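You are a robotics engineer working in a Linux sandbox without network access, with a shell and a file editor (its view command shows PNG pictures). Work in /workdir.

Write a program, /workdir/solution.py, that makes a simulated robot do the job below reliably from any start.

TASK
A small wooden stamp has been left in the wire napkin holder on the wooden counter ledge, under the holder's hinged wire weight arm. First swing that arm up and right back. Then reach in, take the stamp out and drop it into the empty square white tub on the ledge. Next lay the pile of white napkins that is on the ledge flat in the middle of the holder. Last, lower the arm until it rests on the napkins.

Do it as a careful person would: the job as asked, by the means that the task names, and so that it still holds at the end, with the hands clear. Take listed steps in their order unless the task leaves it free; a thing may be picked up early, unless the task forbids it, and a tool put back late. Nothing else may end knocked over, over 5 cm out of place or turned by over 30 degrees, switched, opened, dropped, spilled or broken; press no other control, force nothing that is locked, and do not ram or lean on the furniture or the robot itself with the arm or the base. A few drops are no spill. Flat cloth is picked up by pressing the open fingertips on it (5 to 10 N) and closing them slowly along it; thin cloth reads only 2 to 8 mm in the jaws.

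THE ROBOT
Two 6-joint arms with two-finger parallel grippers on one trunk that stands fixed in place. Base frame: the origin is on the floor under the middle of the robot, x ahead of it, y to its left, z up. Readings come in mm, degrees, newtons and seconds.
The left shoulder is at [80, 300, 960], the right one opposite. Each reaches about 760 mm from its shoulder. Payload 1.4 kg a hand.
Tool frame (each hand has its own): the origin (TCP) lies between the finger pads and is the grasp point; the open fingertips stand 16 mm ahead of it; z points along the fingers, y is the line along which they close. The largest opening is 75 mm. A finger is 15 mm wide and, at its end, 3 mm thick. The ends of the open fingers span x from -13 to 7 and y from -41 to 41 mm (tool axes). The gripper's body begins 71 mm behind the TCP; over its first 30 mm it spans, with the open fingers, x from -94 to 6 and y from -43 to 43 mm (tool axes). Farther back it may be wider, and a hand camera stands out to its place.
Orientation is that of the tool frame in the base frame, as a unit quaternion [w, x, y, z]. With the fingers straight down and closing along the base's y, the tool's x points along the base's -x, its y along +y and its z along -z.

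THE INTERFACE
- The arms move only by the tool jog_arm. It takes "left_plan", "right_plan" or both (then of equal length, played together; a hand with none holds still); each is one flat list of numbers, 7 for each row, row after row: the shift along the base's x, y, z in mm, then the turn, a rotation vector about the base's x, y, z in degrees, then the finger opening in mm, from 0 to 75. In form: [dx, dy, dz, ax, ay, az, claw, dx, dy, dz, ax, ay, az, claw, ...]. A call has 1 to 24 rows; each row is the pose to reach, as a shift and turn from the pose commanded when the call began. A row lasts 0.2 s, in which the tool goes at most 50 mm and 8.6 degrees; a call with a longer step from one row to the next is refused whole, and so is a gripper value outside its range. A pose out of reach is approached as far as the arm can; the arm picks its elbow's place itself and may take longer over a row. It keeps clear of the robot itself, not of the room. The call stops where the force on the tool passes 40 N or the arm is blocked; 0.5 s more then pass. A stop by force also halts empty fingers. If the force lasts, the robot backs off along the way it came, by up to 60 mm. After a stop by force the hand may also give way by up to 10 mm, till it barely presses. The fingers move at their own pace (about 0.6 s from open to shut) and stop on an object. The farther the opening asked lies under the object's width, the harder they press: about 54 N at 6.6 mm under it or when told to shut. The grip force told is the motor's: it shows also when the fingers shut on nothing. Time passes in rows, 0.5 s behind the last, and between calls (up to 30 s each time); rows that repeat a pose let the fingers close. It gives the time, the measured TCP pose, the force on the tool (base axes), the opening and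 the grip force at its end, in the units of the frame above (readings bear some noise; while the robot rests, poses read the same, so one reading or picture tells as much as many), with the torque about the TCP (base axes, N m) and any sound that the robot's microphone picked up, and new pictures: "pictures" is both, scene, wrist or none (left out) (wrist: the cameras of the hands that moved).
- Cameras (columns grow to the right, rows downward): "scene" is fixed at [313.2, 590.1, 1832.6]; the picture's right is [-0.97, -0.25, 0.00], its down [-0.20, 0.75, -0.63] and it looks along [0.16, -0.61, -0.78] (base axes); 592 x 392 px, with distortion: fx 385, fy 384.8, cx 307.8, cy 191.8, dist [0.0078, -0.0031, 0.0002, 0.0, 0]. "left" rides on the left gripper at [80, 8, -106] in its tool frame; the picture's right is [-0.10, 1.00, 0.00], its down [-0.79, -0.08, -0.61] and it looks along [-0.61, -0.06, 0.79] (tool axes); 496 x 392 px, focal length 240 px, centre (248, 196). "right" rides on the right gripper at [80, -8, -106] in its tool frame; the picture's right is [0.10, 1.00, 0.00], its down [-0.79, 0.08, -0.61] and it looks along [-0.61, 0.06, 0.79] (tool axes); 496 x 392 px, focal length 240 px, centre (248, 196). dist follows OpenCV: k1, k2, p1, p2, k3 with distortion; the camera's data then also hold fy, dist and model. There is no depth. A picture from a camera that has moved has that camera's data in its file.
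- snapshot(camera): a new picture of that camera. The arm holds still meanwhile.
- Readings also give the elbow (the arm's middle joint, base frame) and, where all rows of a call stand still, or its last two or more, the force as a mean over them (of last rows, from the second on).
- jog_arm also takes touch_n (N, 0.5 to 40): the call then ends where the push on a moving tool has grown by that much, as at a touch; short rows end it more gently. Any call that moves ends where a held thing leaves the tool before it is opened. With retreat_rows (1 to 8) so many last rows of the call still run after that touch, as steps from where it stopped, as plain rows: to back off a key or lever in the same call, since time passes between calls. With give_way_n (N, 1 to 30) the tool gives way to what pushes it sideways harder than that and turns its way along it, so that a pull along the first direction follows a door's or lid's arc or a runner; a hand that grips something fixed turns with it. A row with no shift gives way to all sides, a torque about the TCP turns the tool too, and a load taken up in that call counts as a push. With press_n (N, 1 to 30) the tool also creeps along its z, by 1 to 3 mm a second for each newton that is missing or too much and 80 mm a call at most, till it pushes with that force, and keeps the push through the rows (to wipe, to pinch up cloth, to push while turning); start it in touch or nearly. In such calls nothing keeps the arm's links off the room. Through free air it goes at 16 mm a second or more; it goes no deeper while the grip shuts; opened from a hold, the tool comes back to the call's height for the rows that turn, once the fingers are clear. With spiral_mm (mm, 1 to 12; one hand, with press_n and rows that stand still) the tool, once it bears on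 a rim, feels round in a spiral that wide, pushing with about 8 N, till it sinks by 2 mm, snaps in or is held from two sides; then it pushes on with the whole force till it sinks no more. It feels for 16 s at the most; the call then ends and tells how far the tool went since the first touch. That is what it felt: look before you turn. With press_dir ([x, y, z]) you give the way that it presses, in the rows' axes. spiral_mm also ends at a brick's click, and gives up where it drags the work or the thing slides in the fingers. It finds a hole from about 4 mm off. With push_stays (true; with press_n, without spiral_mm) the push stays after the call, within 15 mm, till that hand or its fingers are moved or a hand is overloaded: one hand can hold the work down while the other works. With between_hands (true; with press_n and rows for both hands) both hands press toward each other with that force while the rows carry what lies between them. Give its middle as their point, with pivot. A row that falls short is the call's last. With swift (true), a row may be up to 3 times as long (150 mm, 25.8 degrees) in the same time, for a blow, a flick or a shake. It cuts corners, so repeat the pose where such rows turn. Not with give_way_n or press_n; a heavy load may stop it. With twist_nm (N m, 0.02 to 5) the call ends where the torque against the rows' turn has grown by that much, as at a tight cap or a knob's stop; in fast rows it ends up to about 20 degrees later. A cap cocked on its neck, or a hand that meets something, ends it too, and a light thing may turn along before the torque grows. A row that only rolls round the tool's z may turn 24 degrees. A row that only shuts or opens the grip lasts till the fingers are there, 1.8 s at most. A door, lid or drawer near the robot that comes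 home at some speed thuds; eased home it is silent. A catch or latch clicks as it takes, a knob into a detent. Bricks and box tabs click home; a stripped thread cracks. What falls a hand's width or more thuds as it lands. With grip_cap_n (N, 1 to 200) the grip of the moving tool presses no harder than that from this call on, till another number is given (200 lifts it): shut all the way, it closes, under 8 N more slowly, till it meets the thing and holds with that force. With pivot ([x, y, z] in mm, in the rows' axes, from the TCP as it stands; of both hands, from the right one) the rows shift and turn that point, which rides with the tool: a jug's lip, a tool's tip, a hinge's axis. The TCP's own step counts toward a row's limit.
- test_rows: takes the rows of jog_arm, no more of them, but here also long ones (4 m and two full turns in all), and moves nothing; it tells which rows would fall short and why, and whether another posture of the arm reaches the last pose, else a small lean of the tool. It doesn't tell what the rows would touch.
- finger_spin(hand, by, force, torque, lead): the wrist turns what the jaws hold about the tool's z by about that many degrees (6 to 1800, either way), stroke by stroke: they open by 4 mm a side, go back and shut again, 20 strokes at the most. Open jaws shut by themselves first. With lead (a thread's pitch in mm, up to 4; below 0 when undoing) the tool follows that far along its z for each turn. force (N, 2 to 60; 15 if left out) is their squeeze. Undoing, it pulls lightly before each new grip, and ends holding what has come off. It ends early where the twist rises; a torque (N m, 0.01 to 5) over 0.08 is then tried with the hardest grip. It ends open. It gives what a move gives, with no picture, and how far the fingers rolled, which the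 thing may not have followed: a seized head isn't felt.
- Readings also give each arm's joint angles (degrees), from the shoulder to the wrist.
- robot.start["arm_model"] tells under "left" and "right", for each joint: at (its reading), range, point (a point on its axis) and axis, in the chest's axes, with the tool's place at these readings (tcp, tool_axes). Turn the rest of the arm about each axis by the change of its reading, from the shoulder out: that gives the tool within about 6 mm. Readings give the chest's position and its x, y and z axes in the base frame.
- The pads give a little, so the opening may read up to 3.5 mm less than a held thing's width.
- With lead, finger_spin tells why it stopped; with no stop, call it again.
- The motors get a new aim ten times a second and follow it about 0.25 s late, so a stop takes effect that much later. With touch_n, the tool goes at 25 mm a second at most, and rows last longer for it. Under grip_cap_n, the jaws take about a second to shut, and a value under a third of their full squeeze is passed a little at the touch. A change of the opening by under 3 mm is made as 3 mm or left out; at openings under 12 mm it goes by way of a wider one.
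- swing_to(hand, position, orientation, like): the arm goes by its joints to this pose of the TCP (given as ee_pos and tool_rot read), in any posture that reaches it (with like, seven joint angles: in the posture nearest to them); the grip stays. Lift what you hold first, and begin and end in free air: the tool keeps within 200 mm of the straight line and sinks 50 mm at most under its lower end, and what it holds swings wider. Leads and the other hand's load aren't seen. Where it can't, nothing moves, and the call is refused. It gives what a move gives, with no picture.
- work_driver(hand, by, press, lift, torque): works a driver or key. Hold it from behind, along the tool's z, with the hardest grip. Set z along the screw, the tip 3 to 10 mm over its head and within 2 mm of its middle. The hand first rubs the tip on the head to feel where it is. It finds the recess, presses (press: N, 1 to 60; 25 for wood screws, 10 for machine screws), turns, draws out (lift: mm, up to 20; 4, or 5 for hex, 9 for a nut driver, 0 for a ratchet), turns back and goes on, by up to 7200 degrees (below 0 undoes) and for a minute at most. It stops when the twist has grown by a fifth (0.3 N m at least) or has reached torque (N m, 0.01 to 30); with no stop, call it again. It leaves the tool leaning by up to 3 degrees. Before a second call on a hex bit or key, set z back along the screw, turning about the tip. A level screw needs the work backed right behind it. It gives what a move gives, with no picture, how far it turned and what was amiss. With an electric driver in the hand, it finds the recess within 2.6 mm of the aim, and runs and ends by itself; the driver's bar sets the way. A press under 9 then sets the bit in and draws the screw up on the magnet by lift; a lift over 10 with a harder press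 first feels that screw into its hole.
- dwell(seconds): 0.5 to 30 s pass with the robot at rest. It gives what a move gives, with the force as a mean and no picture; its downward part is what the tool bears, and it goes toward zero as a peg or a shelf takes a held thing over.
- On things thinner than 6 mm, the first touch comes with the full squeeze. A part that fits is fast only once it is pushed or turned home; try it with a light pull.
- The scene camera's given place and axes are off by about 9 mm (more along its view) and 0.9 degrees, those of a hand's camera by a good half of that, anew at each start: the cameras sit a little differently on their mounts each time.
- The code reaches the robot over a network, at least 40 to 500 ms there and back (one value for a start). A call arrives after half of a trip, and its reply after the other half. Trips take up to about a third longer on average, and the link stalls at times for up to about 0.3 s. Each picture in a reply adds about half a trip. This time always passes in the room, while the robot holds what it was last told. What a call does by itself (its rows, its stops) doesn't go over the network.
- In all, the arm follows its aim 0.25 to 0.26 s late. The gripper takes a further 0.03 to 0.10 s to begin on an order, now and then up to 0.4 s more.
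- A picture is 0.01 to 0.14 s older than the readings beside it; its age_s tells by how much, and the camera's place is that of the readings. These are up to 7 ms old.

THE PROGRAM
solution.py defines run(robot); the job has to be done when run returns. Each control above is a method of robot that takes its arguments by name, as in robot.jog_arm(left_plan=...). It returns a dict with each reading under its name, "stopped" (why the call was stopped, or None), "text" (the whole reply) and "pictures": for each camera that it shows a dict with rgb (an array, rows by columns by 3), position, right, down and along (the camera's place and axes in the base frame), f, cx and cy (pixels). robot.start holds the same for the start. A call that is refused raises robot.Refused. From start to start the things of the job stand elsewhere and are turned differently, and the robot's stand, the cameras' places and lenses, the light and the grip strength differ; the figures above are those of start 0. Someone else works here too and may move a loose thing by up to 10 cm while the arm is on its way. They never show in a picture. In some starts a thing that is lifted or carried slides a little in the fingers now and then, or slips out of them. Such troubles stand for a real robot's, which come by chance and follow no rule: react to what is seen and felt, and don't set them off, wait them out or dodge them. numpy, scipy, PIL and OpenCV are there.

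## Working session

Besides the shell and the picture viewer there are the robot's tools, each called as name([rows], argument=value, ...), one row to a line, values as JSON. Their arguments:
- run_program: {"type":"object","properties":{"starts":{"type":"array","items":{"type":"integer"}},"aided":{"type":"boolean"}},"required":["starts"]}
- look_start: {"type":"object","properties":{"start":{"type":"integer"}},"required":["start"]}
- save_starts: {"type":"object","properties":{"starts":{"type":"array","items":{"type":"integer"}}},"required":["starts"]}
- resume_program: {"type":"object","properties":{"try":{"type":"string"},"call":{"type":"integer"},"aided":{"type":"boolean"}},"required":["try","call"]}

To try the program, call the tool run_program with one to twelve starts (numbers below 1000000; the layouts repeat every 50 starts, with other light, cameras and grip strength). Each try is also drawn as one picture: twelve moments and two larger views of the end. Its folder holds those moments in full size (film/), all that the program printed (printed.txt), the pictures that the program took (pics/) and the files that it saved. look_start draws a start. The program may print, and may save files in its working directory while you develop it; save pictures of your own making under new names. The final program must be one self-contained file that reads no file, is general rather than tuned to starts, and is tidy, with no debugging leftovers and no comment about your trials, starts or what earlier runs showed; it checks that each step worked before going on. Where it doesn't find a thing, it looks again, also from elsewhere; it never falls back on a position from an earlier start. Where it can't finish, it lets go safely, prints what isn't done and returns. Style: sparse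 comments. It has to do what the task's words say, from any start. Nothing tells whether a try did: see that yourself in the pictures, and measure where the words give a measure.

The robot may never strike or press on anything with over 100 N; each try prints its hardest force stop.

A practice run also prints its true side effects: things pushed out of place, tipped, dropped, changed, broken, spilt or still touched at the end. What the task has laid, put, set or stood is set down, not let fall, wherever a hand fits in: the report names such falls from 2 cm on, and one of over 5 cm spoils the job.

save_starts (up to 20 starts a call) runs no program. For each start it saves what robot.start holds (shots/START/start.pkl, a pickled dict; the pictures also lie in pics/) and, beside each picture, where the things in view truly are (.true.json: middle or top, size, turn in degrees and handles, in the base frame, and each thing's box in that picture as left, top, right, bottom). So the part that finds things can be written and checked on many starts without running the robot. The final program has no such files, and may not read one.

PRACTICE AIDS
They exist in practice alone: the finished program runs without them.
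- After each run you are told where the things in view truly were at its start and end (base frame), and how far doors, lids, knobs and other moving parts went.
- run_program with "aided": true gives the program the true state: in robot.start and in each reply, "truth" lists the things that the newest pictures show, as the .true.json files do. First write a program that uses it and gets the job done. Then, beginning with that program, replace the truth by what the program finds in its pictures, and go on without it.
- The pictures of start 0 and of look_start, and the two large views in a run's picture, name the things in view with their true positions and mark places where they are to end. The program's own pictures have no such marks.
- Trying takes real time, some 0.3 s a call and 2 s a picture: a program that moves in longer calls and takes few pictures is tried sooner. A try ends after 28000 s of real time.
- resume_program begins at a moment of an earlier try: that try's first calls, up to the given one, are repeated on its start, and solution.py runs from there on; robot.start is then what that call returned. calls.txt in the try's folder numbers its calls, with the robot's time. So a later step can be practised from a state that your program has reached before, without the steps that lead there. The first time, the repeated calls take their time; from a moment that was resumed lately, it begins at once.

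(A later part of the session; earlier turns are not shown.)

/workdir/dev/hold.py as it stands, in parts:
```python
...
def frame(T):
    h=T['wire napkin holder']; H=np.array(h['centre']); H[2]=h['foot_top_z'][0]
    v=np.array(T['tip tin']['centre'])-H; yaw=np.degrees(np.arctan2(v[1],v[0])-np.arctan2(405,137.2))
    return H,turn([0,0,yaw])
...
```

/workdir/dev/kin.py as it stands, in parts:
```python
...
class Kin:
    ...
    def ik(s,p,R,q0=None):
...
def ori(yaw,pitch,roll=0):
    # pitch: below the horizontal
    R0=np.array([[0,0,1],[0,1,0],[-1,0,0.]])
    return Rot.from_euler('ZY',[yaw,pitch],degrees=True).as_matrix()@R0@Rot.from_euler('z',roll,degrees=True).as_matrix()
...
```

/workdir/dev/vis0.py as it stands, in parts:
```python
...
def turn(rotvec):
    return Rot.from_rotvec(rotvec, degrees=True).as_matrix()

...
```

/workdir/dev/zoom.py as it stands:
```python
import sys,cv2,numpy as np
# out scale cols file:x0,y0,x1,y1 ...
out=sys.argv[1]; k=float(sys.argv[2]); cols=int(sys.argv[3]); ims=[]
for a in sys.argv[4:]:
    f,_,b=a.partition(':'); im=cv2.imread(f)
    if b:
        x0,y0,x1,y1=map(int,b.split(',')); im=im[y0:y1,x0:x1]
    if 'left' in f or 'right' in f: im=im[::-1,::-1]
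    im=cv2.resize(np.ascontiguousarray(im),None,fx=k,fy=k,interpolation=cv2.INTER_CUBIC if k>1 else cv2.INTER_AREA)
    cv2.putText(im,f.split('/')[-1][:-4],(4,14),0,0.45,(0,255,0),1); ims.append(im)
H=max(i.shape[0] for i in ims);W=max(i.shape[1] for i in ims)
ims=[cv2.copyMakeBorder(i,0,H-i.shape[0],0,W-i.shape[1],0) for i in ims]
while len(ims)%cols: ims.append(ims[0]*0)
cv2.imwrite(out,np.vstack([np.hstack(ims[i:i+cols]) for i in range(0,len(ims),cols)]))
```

```bash
cd /workdir; P=$(ls -d runs/* | tail -1); echo $P; grep -E "tip|probe|TRUTH|locate| w 1" $P/log.txt | sed 's/loyalt.*//' | uniq| cut -c1-120; python3 dev/zoom.py pics/a.png 1.2 3 $(ls $P/pics/*left.png | grep -v 000_) $(ls $P/pics/*right.png | tail -1)
```

```text
runs/009_start0
   TRUTH arm 32.1 wire n [ 0.  0. 45.] y0 t0 
locate [-4.5 -1.3 -0.2 -0.4  0.5  0.4] 0.38
   TRUTH arm 32.1 wire n [ 0.  0. 45.] y0 t0 
locate [-0.2 -1.3 -1.9 -0.2 -0.2  0.8] 0.36
probe 260
      tip [ 74.1 -50.4 259.7]
      tip [ 78.5 -49.9 259.9]
      tip [ 82.1 -49.6 260.7]
      tip [ 86.1 -49.7 259.9]
      tip [ 89.3 -48.9 260.3]
      tip [ 90.  -49.4 260.6]
      tip [ 90.  -49.5 260.4]
      tip [ 90.  -49.8 259.9]
   TRUTH arm 32.1 wire n [ 0.  0. 45.] y0 t0 
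probe 190
      tip [ 73.7 -49.3 179.8]
      tip [ 77.8 -49.4 181.8]
      tip [ 81.4 -48.6 181.9]
      tip [ 86.4 -48.9 181.7]
      tip [ 90.3 -48.8 181.7]
      tip [ 90.7 -48.7 181.5]
      tip [ 90.7 -49.  181.4]
      tip [ 90.8 -49.  181.3]
      tip [ 91.  -49.  181.2]
   TRUTH arm 32.1 wire n [ 0.  0. 45.] y0 t0 
probe 140
      tip [ 74.7 -48.3 140.6]
      tip [ 78.5 -48.5 141.3]
      tip [ 81.9 -47.4 141.9]
      tip [ 86.9 -48.2 141.4]
      tip [ 90.4 -47.3 142. ]
      tip [ 90.6 -47.3 141.8]
      tip [ 90.8 -47.7 141.6]
      tip [ 90.9 -47.8 141.6]
      tip [ 91.1 -47.9 141.5]
   TRUTH arm 32.1 wire n [ 0.  0. 45.] y0 t0 
locate [ 1.2  0.2  1.3 -0.2  0.2 -0.5] 0.36
   TRUTH arm 32.1 wire n [ 0.  0. 45.] y0 t0 
locate [-0.8  1.   0.1 -0.1  0.2 -0.2] 0.35
right t71.9 [-47.2  -2.8  92.8] lag [-10.4  -0.5  -1.2] [ 0.3 -0.2  0.2] F [-1.0, 0.0, 0.3] w 12.2 3.6 [ 39  15  90  17 
   TRUTH arm 32.1 wire n [ 0.  1. 45.] y0 t0 
right t74.8 [-33.   -3.  148.4] lag [-11.3  -1.2  -2.9] [-0.1 -0.1  0. ] F [-2.9, -0.9, -0.2] w 11.6 2.4 [ 39  16  81  2
   TRUTH arm 61.9 wire n [-7.   1.1 45. ] y1 t0 
right t77.6 [ 25.2  -2.4 189. ] lag [-12.4  -0.7   1.1] [ 0.3 -0.4  0.2] F [-7.6, -4.7, -5.3] w 11.6 2.1 [ 35  26  63  2
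   TRUTH arm 97.4 wire n [-7.   1.1 45. ] y1 t0 
right t79.7 [ 57.   -1.4 194.3] lag [-12.8   0.3   3. ] [ 0.7 -0.7  0.2] F [-5.2, -2.5, -0.7] w 11.9 2.3 [ 33  31  55  2
   TRUTH arm 113.3 wire n [-7.   1.1 45. ] y1 t0 
right t81.1 [ 69.5  -0.4 194.4] lag [-12.5   1.4   4.1] [ 1.  -0.5  0.1] F [1.5, 0.2, 0.4] w 11.9 3.2 [ 32  34  52  20 1
   TRUTH arm 119.8 wire n [-7.   1.1 45. ] y1 t0 
right t83.0 [ 70.3  -1.2 194. ] lag [-11.7   0.5   3.7] [ 0.5 -0.7  0.2] F [-2.9, -0.9, -1.4] w 19.7 0.1 [ 32  34  52  2
   TRUTH arm 119.8 wire n [-7.   1.1 45. ] y1 t0 
   TRUTH arm 108.8 wire n [-7.   1.1 45. ] y1 t0 
right t86.2 [ 33.8  -4.2 130. ] lag [-6.1 -1.  -9.2] [-0.8  0.5 -0.1] F [9.1, 5.6, 2.5] w 19.7 0.0 [ 34  23  83   0 112 
right t87.2 [ 36.4  -2.8 142. ] lag [-9.5 -0.6 -6.3] [-0.7  0.1 -0.1] F [-0.6, -0.6, -0.6] w 19.7 0.0 [ 34  23  82   0 1
right t88.1 [ 37.8  -2.9 145.3] lag [-11.5  -0.2  -0.2] [-0.2 -0.5  0.2] F [-3.8, -1.9, 0.1] w 19.7 0.1 [ 34  23  81   1
right t89.1 [ 39.9  -2.7 141.8] lag [-11.5   0.2   2.5] [ 0.1 -0.6  0.3] F [-3.0, -1.6, -1.0] w 19.7 0.1 [ 34  24  80   
right t90.0 [ 39.9  -2.6 141.9] lag [-11.4   0.8   5.2] [ 0.4 -0.7  0.3] F [-1.4, -0.1, 0.8] w 19.7 0.1 [ 34  24  80   1
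right t91.0 [ 46.4  -3.6 135.3] lag [-11.9  -0.1  -1.4] [ 0.1 -0.3  0.1] F [-9.3, -5.2, -5.1] w 19.7 0.1 [ 33  25  79   
      tip [ 61.5  -0.4 131.1]
   TRUTH arm 115.5 wire n [-7.   1.1 45. ] y1 t0 
right t92.2 [ 54.1  -3.1 137. ] lag [-11.2   0.4   0.3] [ 0.5 -0.6  0.1] F [-10.1, -5.8, -4.1] w 19.7 0.1 [ 33  27  77  
      tip [ 69.3   0.1 132.9]
   TRUTH arm 122.5 wire n [-7.   1.1 45. ] y1 t0 
right t93.5 [ 58.6  -1.9 139.1] lag [-13.8   1.6   2.4] [ 0.5 -0.5  0.1] F [-7.6, -3.6, -2.4] w 19.7 0.1 [ 33  28  75   
      tip [ 73.7   1.4 134.9]
   TRUTH arm 124.7 wire n [-6.   1.1 45. ] y1 t0 
right t94.8 [ 62.7   0.6 141.4] lag [-16.7   4.1   4.7] [ 0.6 -0.5  0.6] F [-13.8, -6.0, -3.5] w 19.7 0.0 [ 32  29  73  
      tip [ 77.8   3.9 137.2]
   TRUTH arm 120.6 wire n [ 2.  2. 45.] y3 t0 
right t96.1 [ 70.1  -0.3 140.6] lag [-16.3   3.2   3.9] [ 0.5 -0.3  0.8] F [-9.7, -4.9, -1.3] w 19.7 0.3 [ 32  30  70   
      tip [ 85.1   3.1 136.4]
   TRUTH arm 116.4 wire n [11.1  4.9 45. ] y4 t0 
right t97.3 [ 73.8   1.9 140.3] lag [-19.5   5.4   3.6] [0.2 0.3 1.2] F [-14.8, -7.0, -3.2] w 19.7 0.0 [ 32  32  68   6 
      tip [ 88.8   5.4 135.9]
   TRUTH arm 113.6 wire n [16.2 12.8 45. ] y-1 t0 
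right t98.8 [ 36.8  -1.8 149.6] lag [-6.6  1.7 -7.1] [-0.5  0.3  0.4] F [6.4, 3.7, 2.4] w 19.7 0.0 [ 34  24  77   5 111 
   TRUTH arm 113.6 wire n [16.2 12.8 45. ] y-1 t0 
```

View /workdir/pics/a.png

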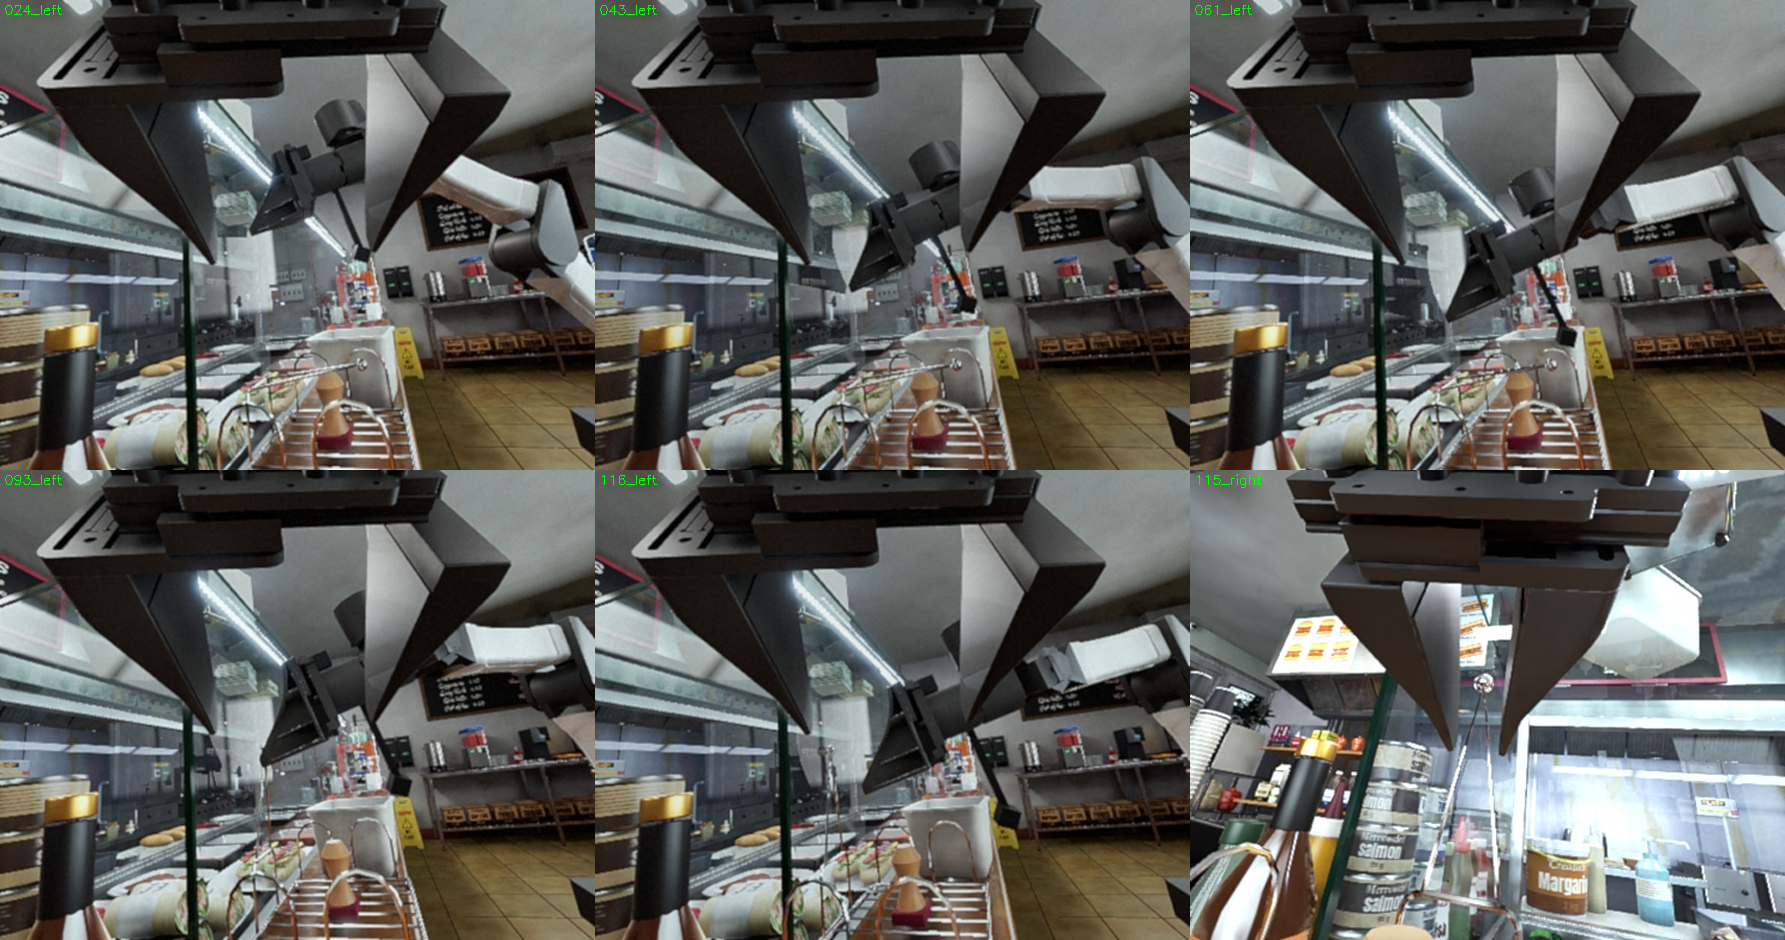

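```bash
cd /workdir; P=$(ls -d runs/* | tail -1); grep -vE "tip|TRUTH|locate" $P/log.txt | sed -n '5,72p' | sed -E 's/ w [^[]*\[[^]]*\]//; s/right //' | cut -c1-200
```

```text
t12.5 [-77.6  -8.9 113.8] lag [ 0.4 -0.9  4.6] [ 0.3 -0.3  0.4] F [2.8, 1.9, 2.8]
t14.6 [-59.9 -38.4 185.8] lag [ 0.1  1.6 -4.2] [-0.3  0.6 -0.3] F [-0.1, 1.0, -0.2]
t16.4 [ 52.4 -53.2 267.7] lag [-2.6  0.8  3.6] [ 0.3 -0.4 -0.3] F [-10.2, -4.8, -9.6]
t17.3 [ 55.6 -54.4 264.1] lag [-2.1  0.4  3.6] [ 0.4 -0.5 -0.3] F [-6.0, -3.0, -4.4]
probe 260
t18.2 [ 59.2 -54.4 263.8] lag [-2.5  0.4  3.3] [ 0.4 -0.5 -0.3] F [-5.7, -1.8, -3.9]
t19.2 [ 63.6 -54.  264. ] lag [-2.1  0.8  3.5] [ 0.4 -0.5 -0.3] F [-10.0, -4.8, -8.4]
t20.3 [ 67.2 -53.7 264.8] lag [-2.5  1.1  4.3] [ 0.4 -0.5 -0.1] F [4.0, 2.9, 4.1]
t21.3 [ 71.2 -53.8 264. ] lag [-2.5  1.   3.5] [ 0.4 -0.4 -0.1] F [-6.9, -2.8, -6.4]
t22.3 [ 74.4 -53.  264.4] lag [-3.3  1.8  3.9] [ 0.5 -0.5 -0. ] F [-3.9, -0.9, -2.6]
t23.2 [ 75.1 -53.5 264.7] lag [-6.6  1.3  4.2] [ 0.5 -0.6 -0. ] F [-2.9, -1.0, -1.2] right hand out of reach, approached as far as the arm can: row 1 (row 1: the arm is stretched; short by 4.0 mm and 
t24.1 [ 75.1 -53.7 264.5] lag [-10.6   1.1   4. ] [ 0.4 -0.5  0.2] F [-4.1, -0.6, -0.9]
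t25.1 [ 75.1 -53.7 264.5] lag [-14.6   1.1   4. ] [ 0.4 -0.5  0.2] F [-3.9, -0.8, -0.6] right hand out of reach, approached as far as the arm can: row 1 (row 1: the arm is stretched; short by 6.0 mm a
t26.0 [ 75.1 -54.  264. ] lag [-18.6   0.8   3.5] [ 0.5 -0.3  0.5] F [-4.6, -0.6, 0.2]
t27.5 [ 47.5 -55.3 251. ] lag [-6.2 -0.6 -9.5] [-0.5  0.7  0.2] F [10.7, 4.9, 8.8]
t28.8 [ 48.2 -54.4 185. ] lag [-6.9 -0.4 -9.1] [-0.4  0.8  0.1] F [8.5, 3.6, 4.6]
t29.8 [ 50.5 -55.1 196.2] lag [-11.4  -1.4  -7. ] [-0.2  0.4  0.1] F [-5.1, -1.7, -3.9]
t30.7 [ 54.9 -53.9 203.3] lag [-11.6  -1.4   2.1] [ 0.2 -0.8  0.1] F [-4.4, -2.6, -3.0]
t31.7 [ 55.1 -53.8 200.5] lag [-11.5  -1.2   8.5] [ 0.6 -1.6  0.1] F [0.5, 1.0, 2.1]
t32.6 [ 55.4 -53.  192.4] lag [-11.2  -0.3   6.8] [ 0.5 -1.3  0.2] F [4.5, 1.8, 4.1]
probe 190
t33.6 [ 58.8 -53.2 184.3] lag [-11.8  -0.4  -1.3] [ 0.1 -0.4 -0. ] F [-6.5, -3.6, -4.3]
t34.5 [ 62.9 -53.3 186.2] lag [-11.7  -0.6   0.6] [ 0.3 -0.7 -0. ] F [-6.4, -2.9, -4.2]
t35.4 [ 66.5 -52.5 186.3] lag [-12.1   0.3   0.7] [ 0.3 -0.6 -0. ] F [-6.2, -1.4, -3.7]
t36.4 [ 71.5 -52.9 186.1] lag [-11.1  -0.1   0.5] [ 0.4 -0.6  0. ] F [-5.4, -2.8, -4.4]
t37.3 [ 75.4 -52.7 186. ] lag [-11.2   0.1   0.4] [ 0.5 -0.8 -0.1] F [-3.6, -1.4, -3.0]
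t38.2 [ 75.9 -52.7 186. ] lag [-14.7   0.1   0.4] [ 0.2 -0.1  0.1] F [-9.8, -2.7, -3.1]
t39.1 [ 75.9 -52.9 186.1] lag [-18.7  -0.1   0.5] [-0.   0.6  0.1] F [-11.1, -3.9, -3.3]
t40.1 [ 76.1 -53.  186.2] lag [-22.5  -0.2   0.6] [-0.2  1.1  0.3] F [-12.1, -3.5, -3.5]
t41.1 [ 76.4 -53.  186.3] lag [-26.2  -0.3   0.7] [-0.5  1.9  0.5] F [-14.7, -4.6, -2.6]
t42.5 [ 54.6 -53.8 171.9] lag [ -8.   -1.1 -13.7] [-0.6  1.1  0.2] F [2.7, 0.9, 0.9]
t43.6 [ 47.8 -54.6 134. ] lag [ -7.3  -0.6 -10.1] [-0.4  0.9  0.3] F [6.5, 3.4, 3.2]
t44.7 [ 51.6 -55.1 147.5] lag [-10.7  -1.7  -6.7] [-0.1  0.2  0.2] F [-0.3, 0.5, 1.4]
t45.6 [ 53.8 -54.2 149.9] lag [-12.   -1.9  -1. ] [ 0.4 -0.6 -0.1] F [-2.9, -1.0, -1.1]
t46.6 [ 55.4 -52.2 144.6] lag [-11.6  -0.1  -0.5] [ 0.3 -0.7  0. ] F [-8.8, -4.3, -3.9]
probe 140
t47.6 [ 59.7 -52.3 144.7] lag [-11.3  -0.2  -0.4] [ 0.4 -0.7  0. ] F [-5.3, -1.5, -2.1]
t48.5 [ 63.5 -52.5 145.4] lag [-11.5  -0.3   0.3] [ 0.3 -0.7 -0.1] F [-5.9, -2.3, -2.3]
t49.4 [ 67.  -51.4 146. ] lag [-12.1   0.7   0.9] [ 0.5 -0.8 -0.1] F [-5.4, -1.7, -2.6]
t50.3 [ 71.9 -52.2 145.5] lag [-11.1  -0.    0.4] [ 0.5 -0.8 -0.1] F [-10.2, -3.2, -3.8]
t51.3 [ 75.5 -51.3 146.1] lag [-11.6   0.8   1. ] [ 0.6 -0.8 -0. ] F [-5.6, -2.8, -1.5]
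t52.2 [ 75.8 -51.3 146.1] lag [-15.3   0.8   1. ] [ 0.2 -0.1 -0.1] F [-10.7, -3.9, -2.7]
t53.2 [ 75.9 -51.7 146.1] lag [-19.1   0.4   1. ] [0.  0.6 0.1] F [-11.2, -3.6, -2.3]
t54.2 [ 76.1 -51.8 146.2] lag [-22.9   0.3   1.1] [-0.3  1.2  0.2] F [-13.8, -3.8, -0.9]
t55.1 [ 76.4 -51.9 146.4] lag [-26.6   0.2   1.3] [-0.6  2.1  0.4] F [-16.3, -5.8, -1.5]
t56.6 [ 56.8 -52.7 135.3] lag [-6.2 -0.5 -9.8] [-0.3  0.6 -0.1] F [7.7, 3.0, 1.6]
t58.3 [-66.2 -39.1 187.9] lag [-6.2  0.9 -2.1] [ 0.  -0.4  0.2] F [6.5, 3.4, 3.7]
t59.7 [-87.4  -9.9 106.3] lag [-9.5 -1.8 -2.9] [-0.  -0.6  0.4] F [0.1, 0.3, 0.2]
t61.8 [-61.2  -3.7  87.5] lag [-12.9  -1.9  -4.2] [-0.3  0.4 -0. ] F [-4.7, -3.6, -1.2]
t62.7 [-47.5  -1.5  93. ] lag [-12.2  -1.7  -2.9] [ 0.2 -0.1 -0.3] F [-4.0, -3.1, -3.1]
t63.7 [-47.   -0.5  93. ] lag [-10.9  -0.5  -1.5] [ 0.5 -0.2  0. ] F [-5.1, -4.3, -2.2]
t64.6 [-47.9  -1.1  92.3] lag [-10.6   0.1  -0.9] [ 0.4 -0.2  0.2] F [-4.0, -3.3, -1.9]
t66.3 [-55.4  -2.5  82.6] lag [-7.1 -0.7 -9.1] [-0.6  0.6  0.3] F [3.7, 3.0, 0.1]
t67.5 [-50.9  -0.6  95.3] lag [-9.7  0.4 -5.5] [-0.3  0.1  0.3] F [1.4, 2.0, 0.9]
t68.4 [-50.   -1.6  95. ] lag [-11.5   0.5  -2.3] [ 0.1 -0.3  0.3] F [-0.9, -1.0, -0.1]
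t69.4 [-48.4  -2.5  91.8] lag [-11.6  -0.2  -2.2] [ 0.3 -0.4  0.3] F [-3.7, -2.3, -1.7]
t71.9 [-47.2  -2.8  92.8] lag [-10.4  -0.5  -1.2] [ 0.3 -0.2  0.2] F [-1.0, 0.0, 0.3]
t74.8 [-33.   -3.  148.4] lag [-11.3  -1.2  -2.9] [-0.1 -0.1  0. ] F [-2.9, -0.9, -0.2]
t77.6 [ 25.2  -2.4 189. ] lag [-12.4  -0.7   1.1] [ 0.3 -0.4  0.2] F [-7.6, -4.7, -5.3]
t79.7 [ 57.   -1.4 194.3] lag [-12.8   0.3   3. ] [ 0.7 -0.7  0.2] F [-5.2, -2.5, -0.7]
t81.1 [ 69.5  -0.4 194.4] lag [-12.5   1.4   4.1] [ 1.  -0.5  0.1] F [1.5, 0.2, 0.4]
t83.0 [ 70.3  -1.2 194. ] lag [-11.7   0.5   3.7] [ 0.5 -0.7  0.2] F [-2.9, -0.9, -1.4]
t84.5 [ 45.1  -5.6 180.7] lag [-6.9  2.2 -9.6] [-0.5  0.6  0.7] F [7.7, 5.8, 4.1]
t86.2 [ 33.8  -4.2 130. ] lag [-6.1 -1.  -9.2] [-0.8  0.5 -0.1] F [9.1, 5.6, 2.5]
t87.2 [ 36.4  -2.8 142. ] lag [-9.5 -0.6 -6.3] [-0.7  0.1 -0.1] F [-0.6, -0.6, -0.6]
t88.1 [ 37.8  -2.9 145.3] lag [-11.5  -0.2  -0.2] [-0.2 -0.5  0.2] F [-3.8, -1.9, 0.1]
t89.1 [ 39.9  -2.7 141.8] lag [-11.5   0.2   2.5] [ 0.1 -0.6  0.3] F [-3.0, -1.6, -1.0]
t90.0 [ 39.9  -2.6 141.9] lag [-11.4   0.8   5.2] [ 0.4 -0.7  0.3] F [-1.4, -0.1, 0.8]
```

```bash
cd /workdir; cat > dev/reach.py <<'E'
from kin import *
from hold import frame,turn
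import json
d=pickle.load(open('shots/0/start.pkl','rb')); K={h:Kin(d['arm_model'][h]) for h in('left','right')}
def ok(h,p,R):
    q,e=K[h].ik(p,R,[20,20,80,10,90,0]); return e<1 and q[2]>28
for s in (0,1,8,12,13,16,18,19,21,24,28,33,39,40,45,46):
    T={x['name']:x for x in json.load(open(f'shots/{s}/pics/000_scene.true.json'))['things']}; H,Rh=frame(T); out=[]
    for h,sg in(('left',-1),('right',1)):
        r=[]
        for ph in(15,5,-5):
            y=[y for y in range(0,45,5) if ok(h,H+Rh@(np.array([88,0,191])-turn([0,ph,0])@ori(sg*y,0)@[-3,0,9]),Rh@turn([0,ph,0])@ori(sg*y,0))]
            r.append(min(y) if y else None)
        out.append(f'{h[0]} top {r}')
    r=[]
    for ph in(45,35,25):
        y=[y for y in range(0,50,5) if ok('right',H+Rh@[0,-10,60],Rh@ori(y,ph)) and ok('right',H+Rh@[-20,-10,100],Rh@ori(y,ph))]; r.append(min(y) if y else None)
    out.append(f'stamp {r}')
    t=np.array(T['plastic tub']['centre']); az=np.degrees(np.arctan2(t[1]+300,t[0]-60))
    out.append('tub %s'%max([p for p in range(0,80,5) if ok('right',t+[0,0,120],ori(az,p))]))
    t=np.array(T['napkin pile']['centre']); az=np.degrees(np.arctan2(t[1]-300,t[0]-60))
    out.append('drag %s'%max([p for p in range(0,80,5) if ok('left',t+[0,0,45],ori(az,p))]))
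    r=[]
    for ph in(40,30,25):
        y=[y for y in range(0,50,5) if ok('left',H+Rh@[-35,10,60],Rh@turn([0,ph,0])@ori(-y,0,90))]; r.append(min(y) if y else None)
    out.append(f'lay {r}')
    n=Rh.T@(t-H)
    y=[y for y in range(-40,45,10) if ok('left',H+Rh@([-85,n[1],8]-ori(y,0,90)@[0,0,75]),Rh@ori(y,0,90))]
    out.append(f'pick {y[:1]+y[-1:]} {len(y)}')
    print(s,H[:2],*out,sep=' | ')
print(ori(0,0,90).round())
E
python3 dev/reach.py
```

```text
0 | [537. -18.] | l top [5, 0, 0] | r top [0, 0, 0] | stamp [0, 0, 0] | tub 50 | drag 70 | lay [0, 0, 0] | pick [40, 40] 1
1 | [592. 106.] | l top [0, 0, 0] | r top [None, None, None] | stamp [None, None, 0] | tub 30 | drag 70 | lay [0, 0, 0] | pick [40, 40] 1
8 | [588.  69.] | l top [5, 0, 0] | r top [None, None, 5] | stamp [None, 20, 0] | tub 30 | drag 65 | lay [0, 0, 0] | pick [-40, 40] 2
12 | [516.  71.] | l top [0, 0, 0] | r top [15, 0, 0] | stamp [25, 0, 0] | tub 50 | drag 75 | lay [0, 0, 0] | pick [] 0
13 | [597.  62.] | l top [10, 0, 0] | r top [None, None, 5] | stamp [None, 20, 0] | tub 35 | drag 55 | lay [0, 0, 0] | pick [20, 40] 3
16 | [605.   4.] | l top [None, 5, 0] | r top [None, 10, 0] | stamp [None, 0, 0] | tub 35 | drag 55 | lay [0, 0, 0] | pick [10, 40] 4
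18 | [592.  71.] | l top [5, 0, 0] | r top [None, None, 10] | stamp [None, None, 0] | tub 30 | drag 60 | lay [0, 0, 0] | pick [-40, 40] 4
19 | [602. -36.] | l top [None, None, 5] | r top [None, 0, 0] | stamp [None, 0, 0] | tub 35 | drag 60 | lay [5, 0, 0] | pick [-40, 40] 6
21 | [532. -71.] | l top [25, 0, 0] | r top [0, 0, 0] | stamp [0, 0, 0] | tub 55 | drag 60 | lay [0, 0, 0] | pick [20, 40] 3
24 | [584. 119.] | l top [0, 0, 0] | r top [None, None, None] | stamp [None, None, 25] | tub 40 | drag 50 | lay [0, 0, 0] | pick [-40, 40] 8
28 | [609. -36.] | l top [None, None, 5] | r top [None, 5, 0] | stamp [None, 0, 0] | tub 40 | drag 55 | lay [0, 0, 0] | pick [-40, 40] 7
33 | [604.  91.] | l top [10, 0, 0] | r top [None, None, None] | stamp [None, None, 5] | tub 35 | drag 60 | lay [0, 0, 0] | pick [-40, 40] 4
39 | [ 565. -129.] | l top [None, None, 25] | r top [0, 0, 0] | stamp [0, 0, 0] | tub 50 | drag 60 | lay [15, 5, 0] | pick [-40, 40] 5
40 | [526.  92.] | l top [0, 0, 0] | r top [25, 0, 0] | stamp [None, 0, 0] | tub 45 | drag 75 | lay [0, 0, 0] | pick [] 0
45 | [603.  73.] | l top [10, 0, 0] | r top [None, None, 15] | stamp [None, None, 0] | tub 35 | drag 65 | lay [0, 0, 0] | pick [30, 40] 2
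46 | [601.   6.] | l top [None, 5, 0] | r top [None, 10, 0] | stamp [None, 5, 0] | tub 40 | drag 60 | lay [0, 0, 0] | pick [-40, 40] 6
[[ 0.  0.  1.]
 [ 1.  0.  0.]
 [-0.  1.  0.]]
```

```bash
cd /workdir && ls . dev runs && cat dev/kin.py && cat dev/vis0.py
```

```text
.:
dev
pics
runs
shots
solution.py
start0
tab.py

dev:
ba0.py
base.py
errs.pkl
fing.py
hold.py
jo.py
kin.py
mont.py
mot0.py
prof.py
reach.py
t1.py
views.pkl
vis0.py
zoom.py

runs:
002_start1
005_start0
006_start0
007_start0
007_start21
007_start6
008_start0
009_start0
import numpy as np, pickle
from scipy.spatial.transform import Rotation as Rot
class Kin:
    def __init__(s, m, chest=(0,0,960)):
        idx=[0,1,3,4,5,6]
        s.at=np.array(m['at'])[idx]; s.rng=np.array(m['range'])[idx]
        s.pt=np.array(m['point'])[idx]+chest; s.ax=np.array(m['axis'])[idx]
        s.ax/=np.linalg.norm(s.ax,axis=1)[:,None]
        s.tcp=np.array(m['tcp'])+chest; s.R=np.array(m['tool_axes']).T
    def fk(s,q,full=False):
        R=np.eye(3); t=np.zeros(3); P=[];A=[]
        for i in range(6):
            P.append(R@s.pt[i]+t); A.append(R@s.ax[i])
            r=Rot.from_rotvec(s.ax[i]*np.radians(q[i]-s.at[i])).as_matrix()
            t=R@(s.pt[i]-r@s.pt[i])+t; R=R@r
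        if full: return R@s.tcp+t,R@s.R,np.array(P),np.array(A)
        return R@s.tcp+t,R@s.R
    def ik(s,p,R,q0=None):
        q=s.at.copy() if q0 is None else np.array(q0,float)
        for it in range(100):
            p1,R1,P,A=s.fk(q,True)
            e=np.r_[p-p1,200*Rot.from_matrix(R@R1.T).as_rotvec()]
            if np.linalg.norm(e)<0.1: break
            J=np.vstack([np.cross(A,p1-P).T,200*A.T])
            dq=np.degrees(np.linalg.solve(J.T@J+100*np.eye(6),J.T@e))
            dq*=min(1,15/np.abs(dq).max())
            q=np.clip(q+dq,s.rng[:,0],s.rng[:,1]); q[2]=max(q[2],15)
        return q,np.linalg.norm(e)
def ori(yaw,pitch,roll=0):
    # pitch: below the horizontal
    R0=np.array([[0,0,1],[0,1,0],[-1,0,0.]])
    return Rot.from_euler('ZY',[yaw,pitch],degrees=True).as_matrix()@R0@Rot.from_euler('z',roll,degrees=True).as_matrix()
if __name__=='__main__':
    d=pickle.load(open('shots/0/start.pkl','rb'))
    k=Kin(d['arm_model']['left'])
    print(ori(0,90).round(2))
    for pitch in (90,75,60,45,30,15,0):
        print('pitch',pitch)
        for z in (1250,1200,1150,1100,1050,1000,970):
            ok=[x for x in range(200,860,10) if k.ik(np.array([x,300,z]),ori(0,pitch))[1]<1]
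            print('  z',z,(min(ok),max(ok)) if ok else None)
import cv2
import numpy as np
from scipy.spatial.transform import Rotation as Rot

BLURS = (4.0, 2.2, 1.2, 0.7)

def turn(rotvec):
    return Rot.from_rotvec(rotvec, degrees=True).as_matrix()

def quat_axes(q):
    return Rot.from_quat([q[1], q[2], q[3], q[0]]).as_matrix()

def strokes(points, step, weight=1.0):
    """Samples of a polyline as rows of place, direction and weight."""
    points = np.asarray(points, float)
    rows = []
        length = np.linalg.norm(b - a)
        n = max(1, round(length / step))
        rows += [[*(a + (b - a) * (i + 0.5) / n), *((b - a) / length), weight] for i in range(n)]
    return np.array(rows)

def edge_fields(rgb, soft=6.0):
    """Edge direction (as a doubled angle) times a saturating strength."""
    image = cv2.GaussianBlur(rgb.astype(np.float32), (0, 0), 0.6)
    gx = cv2.Scharr(image, cv2.CV_32F, 1, 0) / 32
    gy = cv2.Scharr(image, cv2.CV_32F, 0, 1) / 32
    xx, yy, xy = (gx * gx).mean(2), (gy * gy).mean(2), (gx * gy).mean(2)
    size = np.sqrt(xx + yy) + 1e-3
    return np.dstack([yy - xx, -2 * xy]) / (size * (size + soft))[..., None]

def sample(image, u, v):
    return cv2.remap(image, (u - 0.5).astype(np.float32), (v - 0.5).astype(np.float32), cv2.INTER_LINEAR)

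def search(score, spread, tries=4000, keep=12, levels=(1, 2), seeds=None, brood=96):
    """Best parameters by an evolution strategy from many seeds, coarse to fine."""
    rng = np.random.default_rng(0)
    spread = np.asarray(spread, float)
    dims = len(spread)
    if seeds is None:
        seeds = rng.normal(size=(tries, dims)) * spread
    values = np.concatenate([score(part, levels[0]) for part in np.array_split(seeds, len(seeds) // 500 + 1)])
    means = seeds[np.argsort(-values)[:keep]]
    covs = np.tile(np.diag((0.35 * spread) ** 2), (len(means), 1, 1))
    for i, level in enumerate([*np.repeat(levels, 6), *[levels[-1]] * 20]):
        steps = np.einsum("kij,knj->kni", np.linalg.cholesky(covs), rng.normal(size=(len(means), brood, dims)))
        values = score((means[:, None] + steps).reshape(-1, dims), level).reshape(len(means), -1)
        best = np.take_along_axis(steps, np.argsort(-values)[:, :brood // 8, None], 1)
        means = means + best.mean(1)
        covs = 0.4 * covs + 0.75 * np.einsum("kni,knj->kij", best, best) / best.shape[1]
        order = np.argsort(-values.max(1))[:max(2, int(len(means) * (0.9 if i > 3 else 1)))]
        means, covs = means[order], covs[order]
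    values = score(means, levels[-1])
    return means[values.argmax()], float(values.max())

class Pic:
    def __init__(self, pic, mask=None, soft=6.0):
        self.rgb = pic["rgb"]; self.f, self.cx, self.cy = pic["f"], pic["cx"], pic["cy"]
        field = edge_fields(self.rgb, soft)
        if mask is not None: field[mask] = 0
        self.fields = [cv2.GaussianBlur(field, (0, 0), b) for b in BLURS]
    def trace(self, model, axes, place):
        """model N x 7; axes K x 3 x 3 (columns: camera axes), place K x 3."""
        back = np.swapaxes(axes, 1, 2).astype(np.float32)
        m = model.astype(np.float32)
        p = back @ m[:, :3].T - back @ place[:, :, None].astype(np.float32)
        t = back @ m[:, 3:6].T
        depth = np.maximum(p[:, 2], 5)
        x, y = p[:, 0] / depth, p[:, 1] / depth
        return self.f * x + self.cx, self.f * y + self.cy, t[:, 0] - x * t[:, 2], t[:, 1] - y * t[:, 2]
    def edges(self, model, axes, place, level):
        u, v, du, dv = self.trace(model, axes, place)
        field = sample(self.fields[level], u, v)
        return (field[..., 0] * (du * du - dv * dv) + field[..., 1] * 2 * du * dv) / (du * du + dv * dv + 1e-3)

FINGER=np.array([[-41, 38.7, -26.2], [-6.5, 37.5, 14.3], [3.9, 37.5, 14.6], [6.2, 40.0, 13.6], [4.8, 45.3, -10.4], [4.9, 61.2, -48.8], [9.6, 58.6, -61.4]])
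def mount(d,h):
    c=d['pictures'][h]; R=quat_axes(d[h+'_tool_rot']); P=Pic(c)
    A=R.T@np.array([c['right'],c['down'],c['along']]).T; p=R.T@(c['position']-d[h+'_ee_pos'])
    M=np.vstack([strokes(FINGER*[1,s,1],4) for s in(1,-1)]); sig=np.array([4,4,7,.5,.5,.5])
    x,v=search(lambda x,l:P.edges(M,A@turn(x[:,3:]),p+x[:,:3]@A.T,l).mean(1)-0.002*((x/sig)**2).sum(1),sig,levels=(0,1,2,3))
    return A@turn(x[3:]),p+A@x[:3]
def hand_mask(A,p,w,c):
    m=np.zeros(c['rgb'].shape[:2],'u1')
    def fill(P):
        q=(P-p)@A; cv2.fillConvexPoly(m,cv2.convexHull((q[:,:2]/q[:,2:]*c['f']+[c['cx'],c['cy']]).astype('i4')),1)
    F=np.vstack([FINGER,[[-70,40,-62],[-70,62,-62]]])-[0,37.5-w/2,0]
    for s in(1,-1): fill(F*[1,s,1])
    fill(np.array([[x,y,z] for x in(9,-90) for y in(-62,62) for z in(-60,-90)]))
    return cv2.dilate(m,np.ones((9,9)))>0
```

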